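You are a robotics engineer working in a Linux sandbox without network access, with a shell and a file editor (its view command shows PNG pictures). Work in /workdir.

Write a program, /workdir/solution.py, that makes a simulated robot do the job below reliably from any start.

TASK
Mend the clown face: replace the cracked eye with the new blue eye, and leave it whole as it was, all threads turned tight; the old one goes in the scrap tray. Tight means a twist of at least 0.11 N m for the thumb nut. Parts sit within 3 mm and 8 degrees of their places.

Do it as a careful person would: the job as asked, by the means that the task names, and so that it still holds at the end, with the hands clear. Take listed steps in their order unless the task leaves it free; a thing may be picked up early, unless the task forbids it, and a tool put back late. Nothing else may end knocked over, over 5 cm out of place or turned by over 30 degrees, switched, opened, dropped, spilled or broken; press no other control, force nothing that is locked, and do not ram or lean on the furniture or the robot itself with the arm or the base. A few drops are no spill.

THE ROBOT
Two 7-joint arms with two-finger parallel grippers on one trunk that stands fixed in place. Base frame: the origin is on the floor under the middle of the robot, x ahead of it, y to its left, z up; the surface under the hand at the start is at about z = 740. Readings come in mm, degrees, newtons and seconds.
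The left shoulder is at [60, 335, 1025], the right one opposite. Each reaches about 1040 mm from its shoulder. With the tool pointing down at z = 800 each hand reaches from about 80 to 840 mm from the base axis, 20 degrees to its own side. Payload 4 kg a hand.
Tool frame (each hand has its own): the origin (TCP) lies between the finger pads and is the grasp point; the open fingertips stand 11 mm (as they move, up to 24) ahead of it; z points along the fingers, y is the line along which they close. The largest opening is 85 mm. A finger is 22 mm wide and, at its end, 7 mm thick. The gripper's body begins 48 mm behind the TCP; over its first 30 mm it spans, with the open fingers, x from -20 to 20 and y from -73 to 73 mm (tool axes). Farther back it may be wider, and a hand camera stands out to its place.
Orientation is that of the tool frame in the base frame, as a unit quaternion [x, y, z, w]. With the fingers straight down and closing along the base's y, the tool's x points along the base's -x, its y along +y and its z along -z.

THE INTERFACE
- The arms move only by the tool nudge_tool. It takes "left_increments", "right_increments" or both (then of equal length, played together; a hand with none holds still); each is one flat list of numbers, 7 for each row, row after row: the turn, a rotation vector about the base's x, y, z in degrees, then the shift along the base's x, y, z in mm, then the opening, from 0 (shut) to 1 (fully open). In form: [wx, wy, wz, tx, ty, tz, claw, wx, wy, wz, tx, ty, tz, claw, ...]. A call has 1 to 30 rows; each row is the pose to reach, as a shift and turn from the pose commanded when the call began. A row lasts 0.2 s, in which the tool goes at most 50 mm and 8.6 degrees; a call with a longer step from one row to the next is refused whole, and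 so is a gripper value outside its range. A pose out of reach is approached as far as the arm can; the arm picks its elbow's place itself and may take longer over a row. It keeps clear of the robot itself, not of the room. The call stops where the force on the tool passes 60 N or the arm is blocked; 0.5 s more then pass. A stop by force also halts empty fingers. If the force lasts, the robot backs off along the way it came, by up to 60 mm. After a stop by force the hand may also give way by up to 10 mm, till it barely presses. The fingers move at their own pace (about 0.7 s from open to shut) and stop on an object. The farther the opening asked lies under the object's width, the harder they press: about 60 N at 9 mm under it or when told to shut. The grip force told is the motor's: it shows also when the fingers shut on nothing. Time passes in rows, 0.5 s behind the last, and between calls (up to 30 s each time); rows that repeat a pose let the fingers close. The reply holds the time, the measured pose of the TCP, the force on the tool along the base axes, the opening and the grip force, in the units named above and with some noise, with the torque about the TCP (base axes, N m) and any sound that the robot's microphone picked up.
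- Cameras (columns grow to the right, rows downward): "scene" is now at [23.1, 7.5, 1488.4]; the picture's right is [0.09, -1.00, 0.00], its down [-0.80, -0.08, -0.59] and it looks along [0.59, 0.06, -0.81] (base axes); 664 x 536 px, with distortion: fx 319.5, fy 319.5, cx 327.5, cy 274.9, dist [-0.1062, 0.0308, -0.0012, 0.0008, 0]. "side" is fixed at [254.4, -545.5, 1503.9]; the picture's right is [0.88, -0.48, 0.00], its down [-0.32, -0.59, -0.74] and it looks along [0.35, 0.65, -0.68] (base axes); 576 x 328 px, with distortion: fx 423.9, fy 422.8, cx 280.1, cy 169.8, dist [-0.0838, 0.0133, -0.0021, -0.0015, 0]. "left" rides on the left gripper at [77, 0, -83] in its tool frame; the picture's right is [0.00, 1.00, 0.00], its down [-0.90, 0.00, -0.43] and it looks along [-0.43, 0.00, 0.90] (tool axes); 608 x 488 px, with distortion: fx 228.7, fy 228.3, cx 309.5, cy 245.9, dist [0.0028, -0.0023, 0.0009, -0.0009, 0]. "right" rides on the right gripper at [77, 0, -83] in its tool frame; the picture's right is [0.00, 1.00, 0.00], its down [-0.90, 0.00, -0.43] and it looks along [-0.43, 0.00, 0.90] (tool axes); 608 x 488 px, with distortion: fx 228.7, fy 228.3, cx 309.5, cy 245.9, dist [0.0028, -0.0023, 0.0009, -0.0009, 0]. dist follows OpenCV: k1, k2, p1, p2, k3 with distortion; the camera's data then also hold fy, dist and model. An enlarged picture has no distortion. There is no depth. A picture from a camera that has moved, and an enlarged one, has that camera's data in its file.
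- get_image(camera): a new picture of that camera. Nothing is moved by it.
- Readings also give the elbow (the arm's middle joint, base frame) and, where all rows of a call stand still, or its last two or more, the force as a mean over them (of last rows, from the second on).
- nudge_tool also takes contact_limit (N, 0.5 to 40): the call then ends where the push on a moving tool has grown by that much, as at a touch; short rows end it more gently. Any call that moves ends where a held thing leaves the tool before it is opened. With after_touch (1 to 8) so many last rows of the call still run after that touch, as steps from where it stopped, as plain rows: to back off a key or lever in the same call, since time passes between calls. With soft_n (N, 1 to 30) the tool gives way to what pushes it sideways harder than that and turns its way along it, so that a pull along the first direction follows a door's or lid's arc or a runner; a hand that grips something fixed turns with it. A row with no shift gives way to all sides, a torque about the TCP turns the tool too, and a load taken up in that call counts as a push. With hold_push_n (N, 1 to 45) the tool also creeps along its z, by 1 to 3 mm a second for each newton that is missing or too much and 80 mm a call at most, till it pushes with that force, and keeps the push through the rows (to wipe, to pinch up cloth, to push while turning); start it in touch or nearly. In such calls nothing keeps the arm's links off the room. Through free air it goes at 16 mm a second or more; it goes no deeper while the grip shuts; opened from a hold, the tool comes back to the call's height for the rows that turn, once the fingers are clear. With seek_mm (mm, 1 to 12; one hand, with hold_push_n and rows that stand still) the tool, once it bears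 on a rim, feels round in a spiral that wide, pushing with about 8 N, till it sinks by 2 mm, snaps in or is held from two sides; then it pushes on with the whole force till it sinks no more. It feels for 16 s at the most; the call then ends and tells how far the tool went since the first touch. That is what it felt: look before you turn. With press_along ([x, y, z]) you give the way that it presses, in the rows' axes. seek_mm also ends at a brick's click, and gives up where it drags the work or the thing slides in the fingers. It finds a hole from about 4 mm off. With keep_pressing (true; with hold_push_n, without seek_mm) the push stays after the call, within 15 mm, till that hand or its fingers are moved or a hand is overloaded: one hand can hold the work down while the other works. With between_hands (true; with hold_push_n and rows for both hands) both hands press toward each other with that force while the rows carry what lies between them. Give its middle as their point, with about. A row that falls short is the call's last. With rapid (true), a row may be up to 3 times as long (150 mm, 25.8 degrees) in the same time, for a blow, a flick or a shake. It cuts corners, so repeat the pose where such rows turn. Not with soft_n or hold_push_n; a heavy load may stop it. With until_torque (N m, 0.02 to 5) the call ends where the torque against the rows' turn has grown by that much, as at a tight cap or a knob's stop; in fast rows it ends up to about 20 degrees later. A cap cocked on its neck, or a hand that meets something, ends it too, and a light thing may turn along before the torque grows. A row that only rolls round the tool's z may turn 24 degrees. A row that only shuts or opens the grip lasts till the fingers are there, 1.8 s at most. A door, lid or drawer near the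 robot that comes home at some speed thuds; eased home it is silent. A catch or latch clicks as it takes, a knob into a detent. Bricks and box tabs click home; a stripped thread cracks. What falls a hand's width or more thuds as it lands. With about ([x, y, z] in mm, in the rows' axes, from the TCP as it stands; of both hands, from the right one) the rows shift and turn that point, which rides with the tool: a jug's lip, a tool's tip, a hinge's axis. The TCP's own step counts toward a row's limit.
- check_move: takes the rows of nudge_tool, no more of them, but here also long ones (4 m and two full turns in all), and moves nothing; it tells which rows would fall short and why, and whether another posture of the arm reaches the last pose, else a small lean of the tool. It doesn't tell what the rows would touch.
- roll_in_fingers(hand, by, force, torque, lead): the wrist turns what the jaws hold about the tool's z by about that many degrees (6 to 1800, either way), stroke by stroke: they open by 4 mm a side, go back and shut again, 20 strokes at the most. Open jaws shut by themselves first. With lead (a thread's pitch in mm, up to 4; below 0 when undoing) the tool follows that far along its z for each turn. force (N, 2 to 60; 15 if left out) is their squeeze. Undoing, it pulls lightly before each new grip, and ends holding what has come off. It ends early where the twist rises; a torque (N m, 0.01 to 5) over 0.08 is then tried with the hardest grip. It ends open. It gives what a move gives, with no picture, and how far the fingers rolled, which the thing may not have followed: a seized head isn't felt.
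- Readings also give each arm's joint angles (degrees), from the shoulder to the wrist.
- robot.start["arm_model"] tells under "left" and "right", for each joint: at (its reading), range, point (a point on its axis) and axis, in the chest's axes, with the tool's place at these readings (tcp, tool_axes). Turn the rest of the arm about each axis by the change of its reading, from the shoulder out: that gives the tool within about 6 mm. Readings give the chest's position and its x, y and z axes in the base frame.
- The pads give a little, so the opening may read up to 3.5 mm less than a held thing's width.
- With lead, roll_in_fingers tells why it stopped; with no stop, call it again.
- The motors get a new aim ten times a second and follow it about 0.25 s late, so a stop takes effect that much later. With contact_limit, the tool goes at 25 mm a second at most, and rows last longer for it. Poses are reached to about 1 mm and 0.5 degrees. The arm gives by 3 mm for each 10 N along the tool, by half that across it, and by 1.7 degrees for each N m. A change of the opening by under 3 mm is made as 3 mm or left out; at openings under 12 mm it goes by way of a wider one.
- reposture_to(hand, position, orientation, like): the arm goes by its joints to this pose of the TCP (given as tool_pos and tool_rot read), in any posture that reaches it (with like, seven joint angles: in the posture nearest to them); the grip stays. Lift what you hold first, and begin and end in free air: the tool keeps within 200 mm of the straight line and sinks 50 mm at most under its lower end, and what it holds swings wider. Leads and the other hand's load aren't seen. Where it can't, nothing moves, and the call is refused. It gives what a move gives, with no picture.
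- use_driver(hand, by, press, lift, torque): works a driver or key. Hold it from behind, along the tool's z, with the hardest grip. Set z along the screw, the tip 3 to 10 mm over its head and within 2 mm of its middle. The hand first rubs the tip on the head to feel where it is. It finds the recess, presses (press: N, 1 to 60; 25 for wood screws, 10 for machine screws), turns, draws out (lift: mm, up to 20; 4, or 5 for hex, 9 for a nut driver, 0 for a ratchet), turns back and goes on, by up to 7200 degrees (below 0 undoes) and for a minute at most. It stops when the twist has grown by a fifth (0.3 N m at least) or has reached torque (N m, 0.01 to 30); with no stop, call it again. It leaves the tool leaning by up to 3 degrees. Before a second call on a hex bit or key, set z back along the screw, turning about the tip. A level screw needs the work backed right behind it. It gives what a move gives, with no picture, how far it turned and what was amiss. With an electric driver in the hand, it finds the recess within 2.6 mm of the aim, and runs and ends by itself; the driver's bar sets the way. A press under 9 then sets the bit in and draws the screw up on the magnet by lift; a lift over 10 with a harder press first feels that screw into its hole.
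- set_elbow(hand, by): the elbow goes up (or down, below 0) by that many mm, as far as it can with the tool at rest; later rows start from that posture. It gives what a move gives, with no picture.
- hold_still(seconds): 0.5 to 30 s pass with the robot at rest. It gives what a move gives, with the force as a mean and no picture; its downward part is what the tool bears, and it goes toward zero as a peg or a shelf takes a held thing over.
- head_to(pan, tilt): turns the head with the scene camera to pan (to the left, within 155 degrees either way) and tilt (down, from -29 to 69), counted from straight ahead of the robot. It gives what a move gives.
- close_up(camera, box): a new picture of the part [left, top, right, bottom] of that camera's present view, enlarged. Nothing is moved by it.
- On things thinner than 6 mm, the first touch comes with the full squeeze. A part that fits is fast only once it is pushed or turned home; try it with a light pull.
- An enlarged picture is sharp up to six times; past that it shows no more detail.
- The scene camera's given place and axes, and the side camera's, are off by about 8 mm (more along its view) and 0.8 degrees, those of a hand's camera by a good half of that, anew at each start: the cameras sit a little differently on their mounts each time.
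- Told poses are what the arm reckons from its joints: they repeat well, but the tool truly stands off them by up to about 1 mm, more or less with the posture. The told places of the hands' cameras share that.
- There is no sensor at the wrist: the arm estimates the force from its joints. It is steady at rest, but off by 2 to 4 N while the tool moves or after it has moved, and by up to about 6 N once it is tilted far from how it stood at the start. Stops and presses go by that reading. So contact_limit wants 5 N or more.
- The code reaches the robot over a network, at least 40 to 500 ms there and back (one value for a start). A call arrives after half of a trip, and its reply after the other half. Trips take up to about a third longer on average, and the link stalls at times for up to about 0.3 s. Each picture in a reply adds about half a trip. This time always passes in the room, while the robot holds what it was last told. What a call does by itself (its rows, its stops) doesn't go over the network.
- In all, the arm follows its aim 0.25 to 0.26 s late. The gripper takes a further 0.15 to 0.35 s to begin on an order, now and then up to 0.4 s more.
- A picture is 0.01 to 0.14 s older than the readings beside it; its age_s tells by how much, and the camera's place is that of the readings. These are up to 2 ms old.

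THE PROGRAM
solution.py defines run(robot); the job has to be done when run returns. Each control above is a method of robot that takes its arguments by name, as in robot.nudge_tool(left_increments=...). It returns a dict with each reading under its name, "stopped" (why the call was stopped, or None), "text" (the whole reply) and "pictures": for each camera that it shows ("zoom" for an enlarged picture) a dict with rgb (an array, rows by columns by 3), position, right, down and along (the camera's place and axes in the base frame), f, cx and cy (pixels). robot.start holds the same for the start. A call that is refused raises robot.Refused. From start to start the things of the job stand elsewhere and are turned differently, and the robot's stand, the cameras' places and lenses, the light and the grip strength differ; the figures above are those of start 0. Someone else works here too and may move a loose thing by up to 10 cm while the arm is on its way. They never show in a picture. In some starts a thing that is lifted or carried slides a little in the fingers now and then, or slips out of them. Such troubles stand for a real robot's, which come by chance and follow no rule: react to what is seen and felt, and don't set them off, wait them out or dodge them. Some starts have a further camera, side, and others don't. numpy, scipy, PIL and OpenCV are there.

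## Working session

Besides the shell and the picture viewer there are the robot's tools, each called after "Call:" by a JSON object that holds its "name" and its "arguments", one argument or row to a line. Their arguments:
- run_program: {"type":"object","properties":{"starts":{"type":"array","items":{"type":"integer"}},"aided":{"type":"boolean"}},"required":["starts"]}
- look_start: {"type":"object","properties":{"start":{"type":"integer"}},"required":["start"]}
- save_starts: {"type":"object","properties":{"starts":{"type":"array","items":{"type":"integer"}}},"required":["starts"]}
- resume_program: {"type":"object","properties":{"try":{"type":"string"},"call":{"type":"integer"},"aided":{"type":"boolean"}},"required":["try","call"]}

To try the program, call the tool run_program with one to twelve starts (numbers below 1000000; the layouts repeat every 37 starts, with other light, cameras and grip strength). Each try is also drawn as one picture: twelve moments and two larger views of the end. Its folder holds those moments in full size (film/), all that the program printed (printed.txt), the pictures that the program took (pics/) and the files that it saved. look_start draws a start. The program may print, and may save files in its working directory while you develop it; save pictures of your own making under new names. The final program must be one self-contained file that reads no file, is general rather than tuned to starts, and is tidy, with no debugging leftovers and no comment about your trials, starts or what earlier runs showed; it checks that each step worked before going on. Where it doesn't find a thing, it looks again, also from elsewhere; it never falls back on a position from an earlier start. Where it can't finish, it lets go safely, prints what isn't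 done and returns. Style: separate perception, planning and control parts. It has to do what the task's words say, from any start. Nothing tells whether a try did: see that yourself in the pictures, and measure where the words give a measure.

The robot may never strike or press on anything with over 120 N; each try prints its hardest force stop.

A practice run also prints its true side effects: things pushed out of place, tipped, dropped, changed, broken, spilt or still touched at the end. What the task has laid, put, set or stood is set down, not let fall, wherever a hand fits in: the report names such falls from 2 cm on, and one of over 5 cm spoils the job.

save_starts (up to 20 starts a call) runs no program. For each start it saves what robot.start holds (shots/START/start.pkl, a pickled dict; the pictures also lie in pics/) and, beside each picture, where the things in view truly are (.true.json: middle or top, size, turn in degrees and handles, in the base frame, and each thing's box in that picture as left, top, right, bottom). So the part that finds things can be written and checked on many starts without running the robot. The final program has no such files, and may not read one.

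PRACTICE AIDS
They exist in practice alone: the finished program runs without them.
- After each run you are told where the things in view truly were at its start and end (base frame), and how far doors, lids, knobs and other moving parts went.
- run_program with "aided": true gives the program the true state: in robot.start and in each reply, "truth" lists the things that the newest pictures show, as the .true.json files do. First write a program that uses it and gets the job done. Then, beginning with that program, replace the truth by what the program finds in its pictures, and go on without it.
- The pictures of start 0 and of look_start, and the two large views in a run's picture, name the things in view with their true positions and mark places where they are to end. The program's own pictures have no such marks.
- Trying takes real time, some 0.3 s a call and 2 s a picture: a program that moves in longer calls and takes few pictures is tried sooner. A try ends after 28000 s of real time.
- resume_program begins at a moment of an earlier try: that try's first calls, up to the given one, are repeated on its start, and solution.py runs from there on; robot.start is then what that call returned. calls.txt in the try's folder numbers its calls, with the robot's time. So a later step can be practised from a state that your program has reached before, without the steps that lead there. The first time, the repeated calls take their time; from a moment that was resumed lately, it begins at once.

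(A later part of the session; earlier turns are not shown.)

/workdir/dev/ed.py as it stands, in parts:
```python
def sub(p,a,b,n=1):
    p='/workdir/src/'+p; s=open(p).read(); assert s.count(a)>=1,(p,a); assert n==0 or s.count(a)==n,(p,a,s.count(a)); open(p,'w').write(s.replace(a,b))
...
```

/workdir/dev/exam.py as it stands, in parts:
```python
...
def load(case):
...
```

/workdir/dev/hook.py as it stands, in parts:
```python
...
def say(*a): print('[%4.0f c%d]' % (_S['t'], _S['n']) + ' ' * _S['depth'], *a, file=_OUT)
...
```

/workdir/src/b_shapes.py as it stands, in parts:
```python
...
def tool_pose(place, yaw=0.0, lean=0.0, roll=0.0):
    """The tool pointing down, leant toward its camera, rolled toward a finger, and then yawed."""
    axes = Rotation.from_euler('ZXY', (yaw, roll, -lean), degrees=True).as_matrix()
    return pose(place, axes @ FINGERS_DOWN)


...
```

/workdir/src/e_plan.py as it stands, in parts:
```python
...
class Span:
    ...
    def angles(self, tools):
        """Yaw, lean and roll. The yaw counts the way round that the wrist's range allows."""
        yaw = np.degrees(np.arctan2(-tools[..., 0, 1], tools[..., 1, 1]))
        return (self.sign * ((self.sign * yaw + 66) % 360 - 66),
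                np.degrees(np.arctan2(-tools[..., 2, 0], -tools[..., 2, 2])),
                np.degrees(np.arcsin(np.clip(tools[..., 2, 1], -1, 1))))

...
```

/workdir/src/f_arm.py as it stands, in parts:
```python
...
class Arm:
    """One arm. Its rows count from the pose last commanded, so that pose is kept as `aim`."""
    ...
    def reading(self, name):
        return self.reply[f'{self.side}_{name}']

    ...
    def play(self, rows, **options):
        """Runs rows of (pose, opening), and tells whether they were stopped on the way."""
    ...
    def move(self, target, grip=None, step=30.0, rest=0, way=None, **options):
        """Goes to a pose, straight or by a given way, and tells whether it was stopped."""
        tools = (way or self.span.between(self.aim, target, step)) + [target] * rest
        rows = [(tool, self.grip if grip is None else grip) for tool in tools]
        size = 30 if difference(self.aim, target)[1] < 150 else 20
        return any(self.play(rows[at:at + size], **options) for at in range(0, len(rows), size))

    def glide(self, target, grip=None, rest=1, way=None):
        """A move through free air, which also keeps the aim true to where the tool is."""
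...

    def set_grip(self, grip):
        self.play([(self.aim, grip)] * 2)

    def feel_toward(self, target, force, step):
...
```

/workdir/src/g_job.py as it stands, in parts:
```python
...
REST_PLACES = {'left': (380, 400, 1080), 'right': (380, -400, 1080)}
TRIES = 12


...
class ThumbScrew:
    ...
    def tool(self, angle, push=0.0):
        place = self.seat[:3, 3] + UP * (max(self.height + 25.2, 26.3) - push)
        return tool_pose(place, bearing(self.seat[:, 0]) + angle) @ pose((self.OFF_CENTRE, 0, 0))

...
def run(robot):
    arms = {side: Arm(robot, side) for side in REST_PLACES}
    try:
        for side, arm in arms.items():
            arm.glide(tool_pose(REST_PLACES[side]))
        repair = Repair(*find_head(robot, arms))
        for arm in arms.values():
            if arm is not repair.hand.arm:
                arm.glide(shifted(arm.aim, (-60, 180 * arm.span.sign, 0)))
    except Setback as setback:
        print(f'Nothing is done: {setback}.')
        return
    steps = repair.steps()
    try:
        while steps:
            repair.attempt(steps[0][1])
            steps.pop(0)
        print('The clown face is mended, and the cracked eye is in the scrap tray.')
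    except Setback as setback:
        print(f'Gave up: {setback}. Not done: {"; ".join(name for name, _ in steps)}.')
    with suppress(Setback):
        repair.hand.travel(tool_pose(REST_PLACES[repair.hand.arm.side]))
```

```bash
cd /workdir && cat src/a_head.py && cat src/e_plan.py
```

```text
"""Mends the clown face: swaps its cracked eye for the new blue one.

The face plate, the thumb nut and the eye clamp come off and are laid on the table, the cracked
eye goes into the scrap tray, and everything goes back over the new eye. One arm does the work
and sees by its hand camera. Lengths are in mm, angles in degrees, poses are 4 x 4 matrices.

The file has four parts: geometry, perception, planning and control.
"""
from collections import namedtuple
from contextlib import suppress
from functools import lru_cache
from itertools import islice, product

import cv2
import numpy as np
from scipy import ndimage
from scipy.spatial import ConvexHull
from scipy.spatial.transform import Rotation


# ======================================================================================
# Geometry: poses, and the shapes of the parts and of the hand
# ======================================================================================

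UP = np.array([0.0, 0.0, 1.0])


def turn(vector):
    """The rotation matrix of a rotation vector in degrees."""
    return Rotation.from_rotvec(vector, degrees=True).as_matrix()


def turn_vector(matrix):
    return Rotation.from_matrix(matrix[:3, :3]).as_rotvec(degrees=True)


def pose(place=(0, 0, 0), axes=None):
    matrix = np.eye(4)
    matrix[:3, 3] = place
    if axes is not None:
        matrix[:3, :3] = axes
    return matrix


def upright(place, heading=0.0):
    return pose(place, turn(UP * heading))


def spun(heading):
    return upright((0, 0, 0), heading)


def shifted(matrix, shift):
    return pose(matrix[:3, 3] + shift, matrix[:3, :3])


def raised(matrix, height):
    """A pose, lifted if need be so that it is no lower than a height."""
    return shifted(matrix, UP * max(0.0, height - matrix[2, 3]))


def carry(matrix, points):
    """Points given in the frame of a pose, in the outer frame."""
    return np.asarray(points, float) @ matrix[:3, :3].T + matrix[:3, 3]


def inverse(matrix):
    return pose(-matrix[:3, :3].T @ matrix[:3, 3], matrix[:3, :3].T)


def unit(vector):
    return vector / np.linalg.norm(vector, axis=-1, keepdims=True)


def bearing(vector):
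    return float(np.degrees(np.arctan2(vector[1], vector[0])))


def angle_between(first, second):
    return float(np.degrees(np.arccos(np.clip(unit(first) @ unit(second), -1, 1))))


def difference(first, second):
    """How far two poses are apart, and by what angle."""
    return (np.linalg.norm((first - second)[:3, 3]),
            np.linalg.norm(turn_vector(first @ inverse(second))))


def wrapped(angle):
    return (angle + 180) % 360 - 180


def tilt_of(matrix):
    return angle_between(matrix[:3, 2], UP)


def arc(radius, height, centre=(0, 0), first=0, last=360, step=1.0):
    """Points on a level circle, about `step` apart."""
    count = max(8, int(np.radians(abs(last - first)) * radius / step))
    angles = np.radians(np.linspace(first, last, count, endpoint=False))
    return np.c_[centre[0] + radius * np.cos(angles), centre[1] + radius * np.sin(angles),
                 np.full(count, float(height))]


def lathe(profile, centre=(0, 0), step=1.0):
    """Points on a round body, from the (radius, height) pairs of its profile."""
    return np.vstack([arc(radius, height, centre, step=step) for radius, height in profile])


def dome(radius, rise, base, first=0):
    """The profile of an egg's end, from a latitude on."""
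    latitudes = np.radians(np.arange(first, 89, 7))
    return list(zip(radius * np.cos(latitudes), base + rise * np.sin(latitudes)))


def corners(xs, ys, zs):
    return np.array([(x, y, z) for x in xs for y in ys for z in zs], float)


def prism(points, height):
    return np.vstack([points, points + UP * height])


def mirrored(half):
    """A closed curve from its half on one side of the x axis."""
    return np.vstack([half, half[::-1] * [1, -1, 1]])


def wire(solid, step=3.0):
    """Points along all edges of a convex solid."""
    faces = ConvexHull(solid).simplices
    pairs = np.unique(np.sort(np.vstack([faces[:, :2], faces[:, 1:], faces[:, ::2]])), axis=0)
    return np.vstack([np.linspace(start, end, 2 + int(np.linalg.norm(end - start) / step))
                      for start, end in solid[pairs]])


# ======================================================================================
# Planning: the workplace, the arm's reach, grasps and routes
# ======================================================================================

CHART_SIZE = 900
HOVER = 50.0
FINGER_PLAY = 9.0
CARRY_HEIGHT = 40.0


class Bench:
    """What is known of the workplace: the table, the head, and where each part lies.

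    At first the head is taken to be whole, with the cracked eye in either socket. The charts have a
    cell for each square millimetre of the table round the head.
    """

    def __init__(self, head):
        self.head = head
        self.table = head[2, 3] - HEAD_ABOVE_TABLE
        self.places = {PLATE: head, NUT: head @ NUT_SEAT, CLAMP: head @ CLAMP_SEAT,
                       OLD_EYE: head @ SOCKETS[0], GOOD_EYE: head @ SOCKETS[1]}
        self.corner = head[:2, 3] - CHART_SIZE / 2
        self.free = np.ones((CHART_SIZE, CHART_SIZE), bool)
        self.clutter = np.zeros((CHART_SIZE, CHART_SIZE), np.float32)

    def solids_of(self, parts):
        return [carry(self.places[part], solid) for part in parts for solid in part.solids]

    def head_solids(self):
        return [carry(self.head, solid) for solid in HEAD_SOLIDS]

    def solids(self, without=None):
        return self.head_solids() + self.solids_of(part for part in self.places
                                                   if part is not without)

    def lookalikes(self, part):
        """The solids of the known things that could be taken for a part."""
        solids = self.solids_of(other for other in self.places if other is not part
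                                and (other is PLATE or other.material == part.material))
        return solids + self.head_solids() if part is BOWL else solids

    def cells(self, points):
        cells = np.clip(np.round(points[..., :2] - self.corner), 0, CHART_SIZE - 1).astype(int)
        return cells[..., 0], cells[..., 1]

    def clutter_at(self, point):
        return self.clutter[self.cells(point)]

    def may_hold(self, part, point):
        """Whether a point lies where a part can have got to: not far off, nor deep in clutter."""
        return (np.linalg.norm(point[:2] - self.head[:2, 3]) < 440
                and -8 < point[2] - self.table < 125
                and self.clutter_at(point) < 2 * part.radius + 15)

    def chart(self, views):
        """Marks the table as free where it shows wood or a known thing, and the rest as clutter.

        Clutter is taken to rise steeply from its edge, as a leaning leaflet does.
        """
        grid = np.dstack([*np.indices(self.free.shape), np.zeros(self.free.shape)])
        grid += [*self.corner, self.table]
        free, seen = np.zeros_like(self.free), np.zeros_like(self.free)
        for view in views:
            known = cv2.dilate(view.cover(self.solids()).view(np.uint8), disc(5)) > 0
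            plain = ((view.material('wood') > 0.5) | known) & ~view.cover(view.blinds)
            pixels = view.project(grid)[0]
            free |= view.holds(pixels) & (sample(plain.view(np.uint8), pixels) > 0)
            seen |= view.holds(pixels)
        free = cv2.morphologyEx(free.view(np.uint8), cv2.MORPH_OPEN, disc(3))
        regions = ndimage.label(cv2.morphologyEx(free, cv2.MORPH_CLOSE, disc(3)))[0]
        self.free = regions == 1 + np.argmax(np.bincount(regions.ravel(), minlength=2)[1:])
        depth = ndimage.distance_transform_edt(~self.free)
        self.clutter = (np.minimum(2 * depth, 270) * seen).astype(np.float32)


class Relief:
    """A height map of all that the hand has to keep clear of."""

    def __init__(self, bench, without=None):
        self.bench = bench
        heights = bench.clutter + np.float32(bench.table)
        for solid in bench.solids(without):
            layer = np.zeros_like(heights)
            hull = cv2.convexHull(np.column_stack(bench.cells(solid)[::-1]).astype(np.int32))
            np.maximum(heights, cv2.fillConvexPoly(layer, hull, solid[:, 2].max()), out=heights)
        self.heights = {margin: cv2.dilate(heights, disc(margin)) for margin in (1, 3, 5, 10)}

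    def gap(self, points, margin):
        """How high some points stand over whatever is within a margin of them."""
        return np.min(points[:, 2] - self.heights[margin][self.bench.cells(points)])

    def crowding(self, tool, width):
        """What it costs to come down to a pose with the fingers open round a thing that wide."""
        hand = hand_points(round(width + FINGER_PLAY))
        stages = [backed(tool, back) for back in (0, 20, HOVER)]
        for margin, cost in ((5, 0.0), (3, 0.3), (1, 0.9)):
            if all(self.gap(carry(stage, hand), margin) > 0 for stage in stages):
                return cost
        return np.inf

    def open_spots(self, span, radius, count=4):
        """Spots near the head and in easy reach with room for a thing, and what each costs."""
        bench = self.bench
        room = ndimage.distance_transform_edt(bench.free & (self.heights[1] < bench.table + 8))
        spots = np.dstack(np.indices(room.shape))[::10, ::10].reshape(-1, 2) + bench.corner
        spare = room[bench.cells(spots)] - radius
        away, stretch = (np.linalg.norm(spots - point[:2], axis=1)
                         for point in (bench.head[:, 3], span.shoulder))
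        costs = np.where((spare > 12) & (away < 280) & (stretch < span.LENGTH - 30),
                         away / 200 - np.minimum(spare, 45) / 20, np.inf)
        while count and np.isfinite(costs.min()):
            best, count = np.argmin(costs), count - 1
            yield spots[best], costs[best]
            costs[np.linalg.norm(spots - spots[best], axis=1) < 60] = np.inf


class Span:
    """Which poses of the tool an arm can take, and how it gets from one to another."""

    LENGTH = 725.0
    ACROSS = 300.0
    WRIST_TO_TCP = 309.5
    YAWS = (-42.0, 270.0)

    def __init__(self, reading, side):
        self.sign = 1 if side == 'left' else -1
        chest = pose(reading['chest position'], np.transpose(reading['chest axes']))
        self.shoulder = carry(chest, (60, 335 * self.sign, 0))

    def angles(self, tools):
        """Yaw, lean and roll. The yaw counts the way round that the wrist's range allows."""
        yaw = np.degrees(np.arctan2(-tools[..., 0, 1], tools[..., 1, 1]))
        return (self.sign * ((self.sign * yaw + 66) % 360 - 66),
                np.degrees(np.arctan2(-tools[..., 2, 0], -tools[..., 2, 2])),
                np.degrees(np.arcsin(np.clip(tools[..., 2, 1], -1, 1))))

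    def effort(self, tools, headroom=0.0):
        """How awkward poses are; infinite unless the arm can take them and also rise from them."""
        yaw, lean, roll = self.angles(tools)
        pointing, offset = tools[..., :3, 2], tools[..., :3, 3] - self.shoulder
        wrist = offset - self.WRIST_TO_TCP * pointing + UP * np.asarray(headroom)[..., None]
        outward = np.sum(unit(offset[..., :2]) * pointing[..., :2], axis=-1)
        possible = ((np.linalg.norm(wrist, axis=-1) < self.LENGTH) & (outward > -0.42)
                    & (self.YAWS[0] < self.sign * yaw) & (self.sign * yaw < self.YAWS[1])
                    & (np.abs(lean) < 72) & (np.abs(roll) < 30)
                    & (self.sign * tools[..., 1, 3] > -self.ACROSS))
        effort = np.abs(yaw) / 90 + np.abs(lean) / 20 + (lean / 50) ** 2 + np.abs(roll) / 8
        return np.where(possible, effort, np.inf)

    def pulled_in(self, tool):
        """A pose, drawn toward the shoulder as far as need be for the arm to reach it."""
        wrist = carry(tool, (0, 0, -self.WRIST_TO_TCP)) - self.shoulder
        radius = np.sqrt(max((self.LENGTH + 3) ** 2 - wrist[2] ** 2, 0))
        return shifted(tool, min(radius - np.linalg.norm(wrist[:2]), 0) * unit(wrist * [1, 1, 0]))

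    def between(self, first, last, step, turn_step=7.0):
        """Poses from one to another, in steps no longer than those given."""
        begin, end = (np.array([*tool[:3, 3], *self.angles(tool)]) for tool in (first, last))
        count = max(1, np.linalg.norm(end[:3] - begin[:3]) / step,
                    np.linalg.norm(end[3:] - begin[3:]) / turn_step)
        return [self.pulled_in(tool_pose(row[:3], *row[3:]))
                for row in np.linspace(begin, end, 1 + int(np.ceil(count)))[1:]]


def plan_route(relief, span, start, goal, points):
    """Way points from over one pose to over another, for the hand and its load; None if blocked.

    The way is straight, and rises only as far as it must, so that what slips has little to fall.
    """
    def rise_needed(tool):
        placed = carry(tool, points)
        return max(0.0, 10 - relief.gap(placed, 10),
                   relief.bench.table + CARRY_HEIGHT - placed[:, 2].min())

    way = [start, *span.between(start, goal, 20.0)]
    levels = np.array([tool[2, 3] for tool in way])
    slopes = 20.0 * np.abs(np.subtract.outer(*[np.arange(len(way))] * 2))
    while levels.max() < relief.bench.table + 380:
        route = [span.pulled_in(raised(tool, level)) for tool, level in zip(way, levels)]
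        rises = np.ceil([rise_needed(tool) for tool in route])
        if not rises.any():
            return route
        levels = np.max(levels + rises - slopes, axis=1)
    return None


def plan_viewpoint(relief, span, points, target, distance, yaw=0.0, lean=0.0):
    """The pose in free air, nearest to the one asked for, that points the fingers at a target."""
    options = [(abs(spin) / 90 + tip / 20 + more / 50,
                backed(tool_pose(target, yaw + spin, lean + tip), distance + more))
               for spin in (0, -20, 20, -40, 40) for tip in range(0, 46, 3)
               for more in (0, 25, 50, 90)]
    for _, tool in sorted(options, key=lambda option: option[0]):
        if (np.isfinite(span.effort(tool, max(0, relief.bench.table + 130 - tool[2, 3])))
                and relief.gap(carry(tool, points), 10) > 10):
            return tool
    return None


@lru_cache(None)
def grasps_of(part):
    """Poses of the tool on a part, in the part's frame, and what each costs.

    A leaning tool is lifted a little, and may be drawn aside, to clear what the part rests on.
    """
    fingers, grasps, costs = np.vstack(finger_solids(part.width)), [], []
    for lean in (0, *np.outer((2, 4, 6, 9, 12, 16, *range(20, 116, 5)), (1, -1)).ravel()):
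        tool = backed(tool_pose((0, 0, 0), 0, lean), PINCH_AHEAD)
        lift = max(0.0, part.floor - part.pinch[2] - carry(tool, fingers)[:, 2].min())
        for aside in (0, 4) if part.is_round and abs(lean) > 20 else (0,):
            grasp = shifted(tool, (-aside * np.sign(lean), 0, lift if lift < 5.5 else 0))
            if lift < 5.5 or part.is_round:
                grasps += [upright(part.pinch, spin) @ grasp for spin in part.spins]
                costs += [aside / 2] * len(part.spins)
    return (np.vstack([stance @ grasps for stance in part.standing]),
            np.tile(costs, len(part.standing)))


def work_effort(bench, span, tools):
    """The effort of poses at which to grip or let go; infinite where the hand meets the table."""
    heights = tools[..., 2, 3] - bench.table
    lowest = np.min(tools[..., 2, :3] @ HAND_HULL.T, axis=-1) + heights
    return np.where(lowest > 0, span.effort(tools, np.maximum(HOVER, 135 - heights)), np.inf)


def righting_effort(relief, span, part, place):
    """What it would take to pick up a lying part by its top, so that it can then be stood up."""
    middle, heading = carry(place, part.pinch) + UP * 5, bearing(place[:, 2])
    tools = [backed(tool_pose(middle, heading + yaw, lean), PINCH_AHEAD)
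             for yaw, lean in ((180, 45), (0, -45))]
    return min(work_effort(relief.bench, span, tool) + relief.crowding(tool, part.width)
               for tool in tools)


Plan = namedtuple('Plan', 'cost grasp goal')


def squaring(part, grasp):
    """The spin after which a round part, laid on its side, has the fingers level and from above."""
    ahead = np.cross(grasp[:3, 1], UP)
    return spun(-bearing(ahead if ahead @ grasp[:3, 2] > 0 else -ahead) if part.is_round else 0)


def plan_put(relief, span, part, grasps, costs, goals):
    """Pairs of a grasp and a goal for a part that the hand can serve, the easiest first."""
    if not len(goals) or not len(grasps):
        return []
    places, prices = (np.array(column) for column in zip(*goals))
    places = places @ np.array([squaring(part, grasp) for grasp in grasps])[:, None]
    totals = costs[:, None] + prices + work_effort(relief.bench, span, places @ grasps[:, None])
    plans = []
    for index in np.argsort(totals, axis=None)[:6000]:
        way, goal = divmod(index, len(prices))
        if len(plans) == 150 or np.isinf(totals[way, goal]):
            break
        cost = totals[way, goal] + relief.crowding(places[way, goal] @ grasps[way], part.width)
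        if np.isfinite(cost):
            plans.append(Plan(cost, grasps[way], places[way, goal]))
    return sorted(plans, key=lambda plan: plan.cost)


def plan_carry(relief, span, part, goals):
    """The same for a part that has still to be picked up from where it lies."""
    grasps, costs = grasps_of(part)
    tools = relief.bench.places[part] @ grasps
    costs = costs + work_effort(relief.bench, span, tools)
    for index in np.flatnonzero(np.isfinite(costs)):
        costs[index] += relief.crowding(tools[index], part.width)
    possible = np.isfinite(costs)
    return plan_put(relief, span, part, grasps[possible], costs[possible], goals)


def pinches(part, place):
    """Poses of the tool, from above, in which its pads would close squarely on a piece of a part.

    Each comes with a cost and the breadth of that piece.
    """
    for yaw, lean, roll in product(range(0, 360, 15), (0, 12, -12), (0, 12, -12)):
        frame = tool_pose(carry(place, part.centre), yaw, lean, roll)
        x, y, z = carry(inverse(frame) @ place, part.points).T
        for aside, depth in product(np.arange(x.min() + 4, x.max() - 3, 4), (7, 11, 15)):
            middle = np.abs(x - aside) < 5
            tip = z[middle].min() + depth
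            gripped, near = y[middle & (z < tip - 2)], y[(np.abs(x - aside) < 13) & (z < tip + 2)]
            breadth = np.ptp(near)
            if 8 < breadth < WIDE_OPEN - FINGER_PLAY:
                tool = frame @ pose((aside, near.min() + breadth / 2, tip - tip_reach(breadth)))
                wedge = breadth - np.ptp(gripped)
                yield wedge + (breadth + abs(aside)) / 8 - depth / 4, tool, breadth


def wall_pinches(place):
    """The same for the wall of the overturned plate, with the fingers slanting along its rim."""
    for angle, slant, yaw in product(np.radians(range(0, 360, 10)), (58, -58), (0, 180)):
        outward = np.array([np.cos(angle), np.sin(angle), 0])
        wall = upright(outward * [44, 39, 0] + UP * 6, bearing(outward / [44, 39, 1]) - 90)
        yield 0.0, backed(place @ wall @ pose(axes=turn((0, slant, 0))) @ spun(yaw), 16), 21.0


def withdrawal(part, tool):
    """Where the hand goes when it has let go of a part.

    From under the plate that it has turned over it is drawn level, so that the plate slides off.
    """
    if part is BOWL:
        return shifted(tool, -110 * unit(tool[:3, 2] * [1, 1, 0] + 1e-9))
    return backed(tool, HOVER)


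def plan_shedding(relief, span, part, grasp, width):
    """Plans to lay down a part that is held anyhow, first those that leave it nearest to rest."""
    bench, held = relief.bench, inverse(grasp)
    turns = np.array([tool_pose((0, 0, 0), *angles) for angles
                      in product(range(0, 360, 30), range(-70, 71, 10), range(-28, 29, 14))])
    tilts = np.degrees(np.arccos(np.clip(turns[:, 2] @ held[:, 2], -1, 1)))
    rests = attitudes(part) if part.is_round else part.standing
    unrest = np.min([np.abs(tilts - tilt_of(rest)) for rest in rests], axis=0)
    lowest = np.min(turns[:, 2, :3] @ carry(held, part.points).T, axis=1)
    centres = turns[:, :2, :3] @ carry(held, part.centre)
    options = []
    for spot, cost in relief.open_spots(span, part.radius):
        tools = turns.copy()
        tools[:, :3, 3] = np.c_[spot - centres, bench.table + 2 - lowest]
        options += zip(cost + (unrest / 12) ** 2 + work_effort(bench, span, tools), tools)
    for cost, tool in sorted(options, key=lambda option: option[0]):
        if np.isfinite(cost) and all(np.isfinite(relief.crowding(stage, width))
                                     for stage in (tool, withdrawal(part, tool))):
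            yield Plan(cost, grasp, tool @ held)


def plan_snatch(relief, span, part):
    """A rough grasp by which a part can be moved into the open, and its breadth; or None."""
    place = relief.bench.places[part]
    options = [(cost + work_effort(relief.bench, span, tool), tool, breadth) for cost, tool, breadth
               in (wall_pinches(place) if part is BOWL else pinches(part, place))]
    choices = []
    for cost, tool, breadth in sorted(options, key=lambda option: option[0]):
        if len(choices) == 20 or np.isinf(cost):
            break
        cost, grasp = cost + relief.crowding(tool, breadth), inverse(place) @ tool
        if np.isfinite(cost):
            choices += [(cost + shedding.cost, grasp, breadth) for shedding
                        in islice(plan_shedding(relief, span, part, grasp, breadth), 1)]
    return min(choices, key=lambda choice: choice[0])[1:] if choices else None


# Destinations. Each offers goals, as poses with a cost, and tells whether a part has arrived.


class Seat:
    """A part's own place in the head."""

    tolerance = 2.3

    def __init__(self, place):
        self.place = place

    def goals(self, relief, span, part):
        spins = range(0, 360, 10) if part.is_round else [0]
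        return [(self.place @ spun(spin), 0.0) for spin in spins]

    def depth(self, part):
        return part.depth

    def has(self, bench, part):
        place = bench.places[part]
        distance, angle = difference(place, self.place)
        return distance < 2.2 and (tilt_of(place) if part.is_round else angle) < 5


class Parking:
    """Any open spot on the table; a part is stood upright there if the hand can do so."""

    tolerance = 6.0

    def goals(self, relief, span, part):
        bench, goals = relief.bench, []
        for spot, cost in relief.open_spots(span, part.radius):
            for heading in range(0, 360, 10):
                place = upright((*spot, bench.table), bearing(bench.head[:, 0]) + heading)
                askew = 0 if part.is_round else abs(wrapped(heading)) / 60
                goals.append((place @ pose(-part.centre * [1, 1, 0]), cost + askew))
                if part.is_round and heading % 30 == 0:
                    lying = place @ part.lying
                    later = min(righting_effort(relief, span, part, lying), 12)
                    goals.append((lying, cost + 12 + later))
                    goals += [(place @ stance, cost + 40) for stance in part.standing[1:]]
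        return goals

    def depth(self, part):
        return 0.0

    def has(self, bench, part):
        top = carry(bench.places[part], part.points)[:, 2].max()
        return top < bench.head[2, 3] + 5 and not Scrap().has(bench, part)


class Scrap:
    """The floor of the scrap tray."""

    tolerance = 6.0

    def goals(self, relief, span, part):
        floor = relief.bench.places[TRAY] @ TRAY_FLOOR
        return [(floor @ pose(-carry(attitude, part.centre) * [1, 1, 0]) @ attitude, 0.0)
                for rest in (np.eye(4), part.lying)
                for attitude in (spun(spin) @ rest for spin in range(0, 360, 10))]

    def depth(self, part):
        return 20.0

    def has(self, bench, part):
        if TRAY not in bench.places:
            return False
        middle = carry(inverse(bench.places[TRAY]) @ bench.places[part], part.centre)
        return bool(np.all(np.abs(middle) < (34, 26, 26)))
```

```bash
cd /workdir && cat dev/hook.py dev/x.py build.sh /tmp/f.sh; ls runs | tail -20; ls shots | wc -l; ls shots
```

```text
# ---------------------------------------------------------------- dev only
import pickle, traceback, functools, time as _time
np.set_printoptions(precision=2, suppress=True, linewidth=200)
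_OUT = open('out.txt', 'w', buffering=1); _LOG = []; _S = dict(t=0, truth=[], depth=0, n=0, hand=None)
_NAMES = {'new eye': 'blue eye', 'good eye': 'blue eye'}
def say(*a): print('[%4.0f c%d]' % (_S['t'], _S['n']) + ' ' * _S['depth'], *a, file=_OUT)
def _short(a):
    if isinstance(a, Part): return a.name
    if isinstance(a, np.ndarray) and a.shape == (4, 4): return 'P%s%s' % (a[:3, 3].round(1), np.round(Span.angles(_S['span'], a)) if a[2, 2] < 0 and 'span' in _S else ' h%.1f t%.1f' % (bearing(a[:, 0]), tilt_of(a)))
    if isinstance(a, Fit): return 'Fit(%.2f %s)' % (a.score, _short(a.place))
    if isinstance(a, Hold): return 'Hold(%.2f pinch%s swing%.1f)' % (a.score, carry(a.place, a.part.pinch), np.degrees(np.arctan2(a.place[0, 2], -a.place[2, 2])))
    if isinstance(a, Plan): return 'Plan(%.2f %s)' % (a.cost, _short(a.goal @ a.grasp))
    if isinstance(a, float): return '%.2f' % a
    if isinstance(a, (bool, int, str, np.ndarray, type(None))): return str(a)
    if isinstance(a, (Seat, Parking, Scrap)): return type(a).__name__
    if isinstance(a, (tuple, list)) and len(a) < 5: return '(' + ' '.join(filter(None, map(_short, a))) + ')'
    return ''
def _truth(part, place):
    c = carry(place, part.centre)
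    ts = sorted((t for t in _S['truth'] if t['name'] == _NAMES.get(part.name, part.name) and 'centre' in t), key=lambda t: np.linalg.norm(t['centre'] - c))
    return 'err%s yaw%s tilt%s' % ((c - ts[0]['centre']).round(1), ts[0].get('yaw'), ts[0].get('tilt')) if ts else ''
def _wrap(owner, name, enter=True):
    f = owner[name] if isinstance(owner, dict) else getattr(owner, name)
    @functools.wraps(f)
    def g(*a, **k):
        args = ' '.join(filter(None, map(_short, a))) if enter else ' '.join(x.name for x in a if isinstance(x, Part))
        if enter: say(name, args)
        _S['depth'] += 1
        try: r = f(*a, **k)
        except Setback as e:
            if not hasattr(e, 'told'): e.told = 1; say('!! SETBACK', e)
            raise
        finally: _S['depth'] -= 1
        extra = ''
        if isinstance(r, Fit) and isinstance(a[0], Part): extra = _truth(a[0], r.place)
        if isinstance(r, Hold): extra = _truth(r.part, _LOG[-1]['tool'] @ r.place) + (' same' if r is a[0] else '')
        if name == 'measure': extra = 'h=%.2f ' % a[0].height + _truth(NUT, shifted(a[0].seat, UP * a[0].height))
        if name.startswith('mount'): extra = str(r.mount[:3, 3]) + str(turn_vector(r.mount))
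        if r is not None or extra or not enter: say('=', name, '' if enter else args, _short(r), extra)
        return r
    if isinstance(owner, dict): owner[name] = g
    else: setattr(owner, name, g)
for _n in ('refine', 'take_hold', 'check_hold', 'recognise_face', 'mount_by_fingers', 'mount_by_face', 'blueness'): _wrap(globals(), _n, False)
_refine = refine
def _quiet_recognise(f):
    def g(*a, **k):
        globals()['refine'] = _refine.__wrapped__
        try: return f(*a, **k)
        finally: globals()['refine'] = _refine
    return g
recognise = _quiet_recognise(recognise); _wrap(globals(), 'recognise', False)
for _n in ('search', 'examine', 'take', 'put', 'recover', 'fish_out', 'shed'): _wrap(Hand, _n)
for _n in ('first_in_reach', 'lower'): _wrap(Hand, _n, False)
for _n in ('undo', 'run_down', 'tighten'): _wrap(ThumbScrew, _n)
_wrap(ThumbScrew, 'measure', False); _wrap(Arm, 'feel_toward', False)
for _n in ('bring', 'look_inside', 'fit_plate', 'check_scrap', 'look_at_tray', 'fit_nut'): _wrap(Repair, _n)
_wrap(globals(), 'approach_face')
_snap = Sight.snap
def _snap2(self, *a):
    v = _snap(self, *a)
    _LOG.append(dict(t=_S['t'], n=_S['n'], jpg=cv2.imencode('.jpg', v.rgb.astype(np.uint8), [cv2.IMWRITE_JPEG_QUALITY, 97, cv2.IMWRITE_JPEG_SAMPLING_FACTOR, cv2.IMWRITE_JPEG_SAMPLING_FACTOR_444])[1], pic={k: x for k, x in _S['pic'].items() if k != 'rgb'}, tool=v.tool, o=v.opening, mount=v.camera.mount, wood=v.camera.wood, truth=_S['truth'],
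                     places={p.name: q for p, q in _S['hand'].bench.places.items()} if _S['hand'] else {}, head=_S['hand'].bench.head if _S['hand'] else None, hold=(_S['hand'].hold.part.name, *_S['hand'].hold[1:]) if _S['hand'] and _S['hand'].hold else None))
    return v
Sight.snap = _snap2
_hi = Hand.__init__
def _hi2(self, *a): _hi(self, *a); _S['hand'] = self; _S['span'] = self.span
Hand.__init__ = _hi2
class _Spy:
    def __init__(s, r): s._r = r; s.start = r.start; s.Refused = r.Refused
    def __getattr__(s, n):
        def call(**k):
            try: r = getattr(s._r, n)(**k)
            except s.Refused as e: say('!! REFUSED', n, e); raise
            _S['n'] += 1; _S['t'] = r.get('time', _S['t'])
            if 'zoom' in r.get('pictures', {}): _S['truth'] = r.get('truth') or []; _S['pic'] = r['pictures']['zoom']
            side = 'left' if 'left_increments' in k else 'right'
            notes = [l for l in r['text'].split('\n') if l.startswith(('stopped', 'heard')) or 'reach' in l and 'every row' not in l or 'short' in l or 'first touch' in l]
            if notes or 'until_torque' in k or n == 'nudge_tool' and abs(r[side + '_ft_force'][2]) > 14:
                say('  >', n, ' | '.join(l.split(';')[0][:150] for l in notes).replace('the force on the tool changed by as much as was asked', 'touch'), *((r[side + '_tool_pos'], 'F', r[side + '_ft_force'], 'Tz', r[side + '_ft_torque'][2], 'o', r[side + '_opening'], 'g', r[side + '_grip_force'], 'yaw %.1f' % (bearing(Rotation.from_quat(r[side + '_tool_rot']).as_matrix()[:, 1]) - 90)) if n == 'nudge_tool' else ()))
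            return r
        return call
_run = run
def run(robot):
    try: _run(_Spy(robot))
    except Exception: say(traceback.format_exc()); print(traceback.format_exc()[-600:])
    finally: say('end'); pickle.dump(_LOG, open('views.pkl', 'wb'))
def _run(robot):
    arms = {side: Arm(robot, side) for side in REST_PLACES}
    def tell(tag, a): say(tag, a.side, a.tool[:3, 3].round(), np.round(a.span.angles(a.tool)), 'J', np.round(a.reading('joint angles')), 'E', np.round(a.reading('elbow')))
    for a in arms.values():
        tell('start', a); a.glide(tool_pose(REST_PLACES[a.side])); tell('rest', a)
    for a in arms.values():
        s = a.span.sign
        for p, yaw in (((566, 63, 1004), 0), ((606, 133, 1004), 0), ((640, 65, 960), 0), ((640, 65, 960), -30), ((640, 65, 960), 75), ((640, 65, 960), 0), ((450, 0, 960), 0), ((640, 65, 960), 0), ((640, 220, 960), 0), ((640, 65, 960), 0), ((380, 400, 1080), 0)):
            a.move(tool_pose(np.array(p) * [1, s, 1], yaw * s), rest=2); tell('', a); a.aim = a.tool
#!/bin/sh
cd /workdir; cat src/[a-z]_*.py > solution.py; for f in "$@"; do cat dev/$f.py >> solution.py; done; python3 -c "exec(open('solution.py').read())" && wc -l solution.py
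f(){ cut -c1-170 runs/$1/out.txt | grep -v "touch \[" | grep -v feel_toward | grep -v measure | awk -v a=$2 -v b=$3 '{t=substr($0,2,4)+0; if(t>=a&&t<=b)print}'; }
032_start9
033_start6
034_start6
035_start6
036_start0
037_start37
037_start38
037_start40
037_start42
037_start44
037_start46
037_start48
037_start50
037_start53
037_start54
037_start55
037_start56
038_start42
038_start55
038_start56
20
0
1
10
11
12
13
14
15
16
17
18
19
2
3
4
5
6
7
8
9
```

```bash
cd /workdir && cat runs/038_start56/out.txt | head -40; python3 - <<'E'
import pickle,numpy as np
np.set_printoptions(precision=0,suppress=True,linewidth=200)
for s in range(20):
    d=pickle.load(open(f'shots/{s}/start.pkl','rb'))
    print(s,*[ (np.array(d[f'{a}_tool_pos']),np.array(d[f'{a}_joint angles'])) for a in ('left','right')])
d=pickle.load(open(f'shots/0/start.pkl','rb'))
import pprint
pprint.pprint(d['arm_model']['right'])
E
```

```text
[   0 c0] start left [ 451.   89. 1049.] [ 0. -0.  0.] J [ 18.  23. -21.  79.   8.  80. 141.] E [ 214.  287. 1414.]
[   4 c1] rest left [ 380.  400. 1080.] [ 0.  0. -0.] J [-78.  15. -81.  96.  15.  82. 175.] E [  70.  432. 1433.]
[   4 c1] start right [ 495. -356. 1066.] [0. 0. 0.] J [  41.   28.   71.   84.  -27.   87. -150.] E [ 219. -206. 1394.]
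[   6 c2] rest right [ 380. -400. 1080.] [0. 0. 0.] J [  67.    6.   88.  100.   -6.   80. -158.] E [  89. -291. 1443.]
[  10 c3]  left [ 566.   63. 1004.] [ 0. -0.  0.] J [  6.  48. -54.  58.  36.  89. 131.] E [ 366.  305. 1313.]
[  11 c4]  left [ 606.  133. 1003.] [ 0. -0.  0.] J [ -1.  48. -54.  56.  37.  90. 139.] E [ 371.  342. 1308.]
[  13 c5]  left [640.  65. 960.] [ 0. -0.  0.] J [ 10.  57. -50.  43.  40.  92. 139.] E [ 407.  276. 1257.]
[  15 c6]  left [640.  65. 960.] [-30.   0.  -0.] J [  9.  59. -56.  43.  45.  93. 167.] E [ 414.  283. 1248.]
[  19 c7]  left [640.  65. 961.] [75. -0.  0.] J [ 13.  55. -38.  42.  31.  90.  68.] E [ 396.  261. 1269.]
[  22 c8]  left [640.  65. 959.] [0. 0. 0.] J [ 10.  58. -51.  43.  41.  92. 138.] E [ 409.  279. 1254.]
[  25 c9]  left [450.   0. 960.] [ 0.  0. -0.] J [ 11.  42. -55.  79.  34.  76. 113.] E [ 334.  284. 1341.]
[  27 c10]  left [640.  65. 960.] [ 0. -0.  0.] J [ 10.  58. -51.  43.  41.  92. 138.] E [ 409.  277. 1255.]
[  29 c11]  left [640. 220. 960.] [ 0.  0. -0.] J [-10.  52. -54.  58.  40.  86. 147.] E [ 381.  397. 1288.]
[  32 c12]  left [640.  65. 960.] [ 0. -0.  0.] J [ 10.  58. -50.  42.  40.  92. 139.] E [ 408.  275. 1255.]
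[  36 c13]  left [ 380.  400. 1080.] [-0.  0. -0.] J [-78.  26. -95.  96.  26.  86. 161.] E [  84.  508. 1406.]
[  39 c14]  right [ 566.  -63. 1004.] [ 0.  0. -0.] J [  58.   55.   83.   61.  -56.  101. -175.] E [ 256.  -41. 1260.]
[  41 c15]  right [ 606. -134. 1004.] [-0. -0. -0.] J [  48.   55.   80.   58.  -55.  101. -169.] E [ 302.  -79. 1261.]
[  43 c16]  right [638. -66. 959.] [0. 1. 0.] J [  46.   73.  109.   48.  -90.  115. -176.] E [ 349.  -46. 1140.]
[  45 c17]  right [641. -63. 961.] [30. -0. -0.] J [  46.   66.   89.   44.  -72.  106. -150.] E [ 339.  -61. 1189.]
[  47 c18]   > nudge_tool right hand out of reach, approached as far as the arm can: row 5 (row 5: joint 6, 7 at its end (1 is at the shoulder) [639.4, -65.2, 959.6] F [0.4, -0.1, 0.4] Tz 0.0 o 85.2 g 0.1 yaw 1.8
[  47 c18]  right [639. -65. 960.] [ 2. -0.  0.] J [  45.   75.  113.   46.  -95.  117. -176.] E [ 358.  -52. 1131.]
[  49 c19]  right [638. -65. 959.] [ 1.  0. -0.] J [  47.   72.  104.   47.  -86.  112. -175.] E [ 345.  -47. 1153.]
[  51 c20]  right [450.  -0. 960.] [-0. -0. -0.] J [  78.   65.  102.   82.  -66.  105. -171.] E [ 149.   44. 1197.]
[  54 c21]   > nudge_tool right hand out of reach, approached as far as the arm can: row 7 (row 7: joint 6, 7 at its end (1 is at the shoulder) [630.7, -61.8, 959.7] F [0.0, -1.9, 2.8] Tz 0.03 o 85.2 g 0.1 yaw 0.5
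[  54 c21]  right [631. -62. 960.] [ 0.  0. -0.] J [  48.   73.  110.   49.  -90.  115. -175.] E [ 343.  -41. 1140.]
[  56 c22]  right [ 640. -220.  961.] [ 0. -0.  0.] J [  40.   64.   92.   62.  -68.  104. -155.] E [ 360.  -95. 1204.]
[  58 c23]   > nudge_tool right hand out of reach, approached as far as the arm can: row 6 (row 6: joint 6, 7 at its end (1 is at the shoulder) [639.3, -73.0, 959.1] F [-1.9, 2.1, -0.3] Tz 0.15 o 85.2 g 0.1 yaw -0.0
[  58 c23]  right [639. -73. 959.] [-0.  0. -0.] J [  46.   74.  110.   47.  -91.  116. -175.] E [ 353.  -49. 1138.]
[  62 c24]  right [ 379. -400. 1080.] [ 0. -0.  0.] J [  54.   37.  114.   99.  -33.   96. -119.] E [ 221. -131. 1359.]
[  62 c24] end
0 (array([ 523.,  148., 1033.]), array([  2.,  30., -34.,  73.,  17.,  81., 145.])) (array([ 406., -216., 1108.]), array([-36.,  20., -75.,  86.,  19.,  89., 142.]))
1 (array([ 412.,  202., 1094.]), array([  2.,  10., -22.,  88.,   4.,  83., 156.])) (array([ 439., -138., 1126.]), array([  5.,  18., -31.,  73.,   9.,  91., 145.]))
2 (array([ 442.,  125., 1125.]), array([  9.,  19., -29.,  72.,   9.,  92., 144.])) (array([ 461., -288., 1100.]), array([-40.,  27., -74.,  81.,  26.,  91., 148.]))
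3 (array([ 427.,  172., 1120.]), array([ -8.,  16., -42.,  79.,  11.,  90., 146.])) (array([ 420., -187., 1088.]), array([-22.,  19., -60.,  86.,  16.,  85., 142.]))
4 (array([ 485.,  246., 1038.]), array([ -4.,  19., -22.,  86.,   7.,  76., 162.])) (array([ 424., -178., 1098.]), array([-13.,  16., -48.,  83.,  12.,  86., 145.]))
5 (array([ 522.,  150., 1024.]), array([  0.,  31., -37.,  75.,  18.,  80., 144.])) (array([ 421., -185., 1075.]), array([-20.,  19., -57.,  88.,  16.,  82., 142.]))
6 (array([ 473.,  268., 1021.]), array([-10.,  18., -25.,  91.,   8.,  72., 164.])) (array([ 448., -103., 1053.]), array([  8.,  23., -33.,  80.,  12.,  80., 139.]))
7 (array([ 425.,  177., 1069.]), array([-11.,  17., -45.,  88.,  12.,  80., 145.])) (array([ 434., -154., 1077.]), array([ -5.,  19., -42.,  83.,  13.,  83., 142.]))
8 (array([ 436.,  142., 1061.]), array([  0.,  19., -37.,  85.,  11.,  80., 143.])) (array([ 433., -155., 1064.]), array([ -5.,  19., -42.,  86.,  12.,  80., 143.]))
9 (array([ 499.,  215., 1036.]), array([ -8.,  24., -35.,  82.,  14.,  78., 153.])) (array([ 406., -217., 1106.]), array([-36.,  20., -75.,  87.,  19.,  88., 142.]))
10 (array([ 439.,  135., 1099.]), array([  4.,  19., -34.,  78.,  10.,  87., 143.])) (array([ 506., -199., 1050.]), array([-11.,  28., -46.,  78.,  20.,  82., 147.]))
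11 (array([ 480.,  255., 1019.]), array([-22.,  24., -47.,  89.,  18.,  75., 152.])) (array([ 440., -135., 1056.]), array([  1.,  20., -37.,  84.,  12.,  80., 141.]))
12 (array([ 497.,  220., 1061.]), array([-11.,  24., -39.,  79.,  15.,  82., 152.])) (array([ 430., -163., 1110.]), array([ -4.,  16., -40.,  79.,  10.,  88., 146.]))
13 (array([ 518.,  164., 1032.]), array([ -4.,  31., -41.,  76.,  20.,  81., 144.])) (array([ 472., -271., 1063.]), array([-35.,  28., -69.,  85.,  26.,  85., 146.]))
14 (array([ 412.,  206., 1102.]), array([-34.,  26., -82.,  86.,  26.,  90., 133.])) (array([ 436., -146., 1070.]), array([ -1.,  19., -38.,  84.,  12.,  82., 143.]))
15 (array([ 406.,  214., 1116.]), array([ -3.,   8., -26.,  85.,   4.,  87., 158.])) (array([ 413., -202., 1102.]), array([-31.,  21., -72.,  85.,  20.,  88., 139.]))
16 (array([ 448.,  104., 1109.]), array([ 14.,  20., -25.,  72.,   8.,  90., 142.])) (array([ 520., -351., 1028.]), array([-42.,  39., -72.,  81.,  37.,  86., 151.]))
17 (array([ 505.,  201., 1049.]), array([-13.,  28., -47.,  78.,  20.,  82., 146.])) (array([ 478., -259., 1047.]), array([-34.,  33., -74.,  86.,  32.,  85., 140.]))
18 (array([ 392.,  240., 1107.]), array([-35.,  10., -58.,  90.,   8.,  85., 156.])) (array([ 431., -159., 1104.]), array([ -3.,  17., -38.,  80.,  10.,  87., 145.]))
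19 (array([ 440.,  133., 1123.]), array([  8.,  18., -29.,  73.,   8.,  91., 145.])) (array([ 400., -226., 1128.]), array([-41.,  21., -82.,  84.,  21.,  93., 140.]))
{'at': [-35.75, 19.54, -74.72, 86.12, 18.88, 88.59, 141.49],
 'axis': [[0.0, 0.0, 1.0],
          [0.5843, 0.8116, 0.0],
          [-0.2715, 0.1955, -0.9424],
          [-0.5838, 0.745, 0.3227],
          [-0.7818, -0.6231, 0.0241],
          [-0.6233, 0.782, -0.0008],
          [-0.0009, 0.0004, 1.0]],
 'point': [[60.0, -330.0, -128.4],
           [56.9, -334.4, 0.0],
           [110.3, -380.7, 198.3],
           [163.6, -417.0, 398.6],
           [322.9, -282.4, 395.6],
           [405.6, -216.3, 393.1],
           [405.6, -216.2, 225.6]],
 'range': [[-175.0, 175.0],
           [-126.0, 126.0],
           [-175.0, 175.0],
           [2.0, 145.0],
           [-175.0, 175.0],
           [-117.0, 117.0],
           [-175.0, 175.0]],
 'slides': [False, False, False, False, False, False, False],
 'tcp': [405.7, -216.2, 83.6],
 'tool_axes': [[-1.0, -0.0008, -0.0009],
               [-0.0008, 1.0, -0.0004],
               [0.0009, -0.0004, -1.0]]}
```

```bash
cd /workdir && python3 - <<'E'
exec(open('/workdir/dev/ed.py').read())
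sub('src/f_arm.py', '''    def set_grip(self, grip):
        self.play([(self.aim, grip)] * 2)
''', '''    def take_posture(self, joints):
        """Goes to the posture that is nearest to some joint angles and leaves the tool as it is."""
        with suppress(self.robot.Refused):
            self.reply = self.robot.reposture_to(
                hand=self.side, position=self.reading('tool_pos'),
                orientation=self.reading('tool_rot'), like=joints)
            self.aim = self.tool

    def set_grip(self, grip):
        self.play([(self.aim, grip)] * 2)
''')
sub('src/g_job.py', '''TRIES = 12
''', '''# With the elbow outward like this, the wrist has room to turn both ways over the table.
REST_JOINTS = [-78, 26, -95, 96, 26, 86, 161]
TRIES = 12
''')
sub('src/g_job.py', '''            arm.glide(tool_pose(REST_PLACES[side]))
        repair =''', '''            arm.glide(tool_pose(REST_PLACES[side]))
        for arm in arms.values():
            arm.take_posture(REST_JOINTS)
        repair =''')
E
cat > dev/x.py <<'E'
def _run(robot):
    arms = {side: Arm(robot, side) for side in REST_PLACES}
    def tell(tag, a): say(tag, a.side, a.tool[:3, 3].round(1), np.round(a.span.angles(a.tool),1), 'J', np.round(a.reading('joint angles')), 'E', np.round(a.reading('elbow')))
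    for a in arms.values():
        tell('start', a); a.glide(tool_pose(REST_PLACES[a.side])); tell('rest', a)
    for a in arms.values():
        a.take_posture(REST_JOINTS); tell('posture', a); say(a.reply['text'])
    for a in arms.values():
        s = a.span.sign
        for p, yaw in (((566, 63, 1004), 0), ((606, 133, 1004), 0), ((640, 65, 960), 0), ((640, 65, 960), -30), ((640, 65, 960), 75), ((640, 65, 960), 0), ((380, 400, 1080), 0)):
            a.move(tool_pose(np.array(p) * [1, s, 1], yaw * s), rest=2); tell('', a)
E
./build.sh hook x; rm -f out.txt; python3 -c "
import pickle
d=pickle.load(open('shots/0/start.pkl','rb')); print(type(d['left_tool_pos']),type(d['left_tool_rot']), d['left_tool_rot'])"
```

```text
2076 solution.py
<class 'list'> <class 'list'> [0.001, 1.0, 0.001, 0.001]Traceback (most recent call last):
  File "<stdin>", line 2, in <module>
  File "<string>", line 2, in sub
FileNotFoundError: [Errno 2] No such file or directory: '/workdir/src/src/f_arm.py'
```

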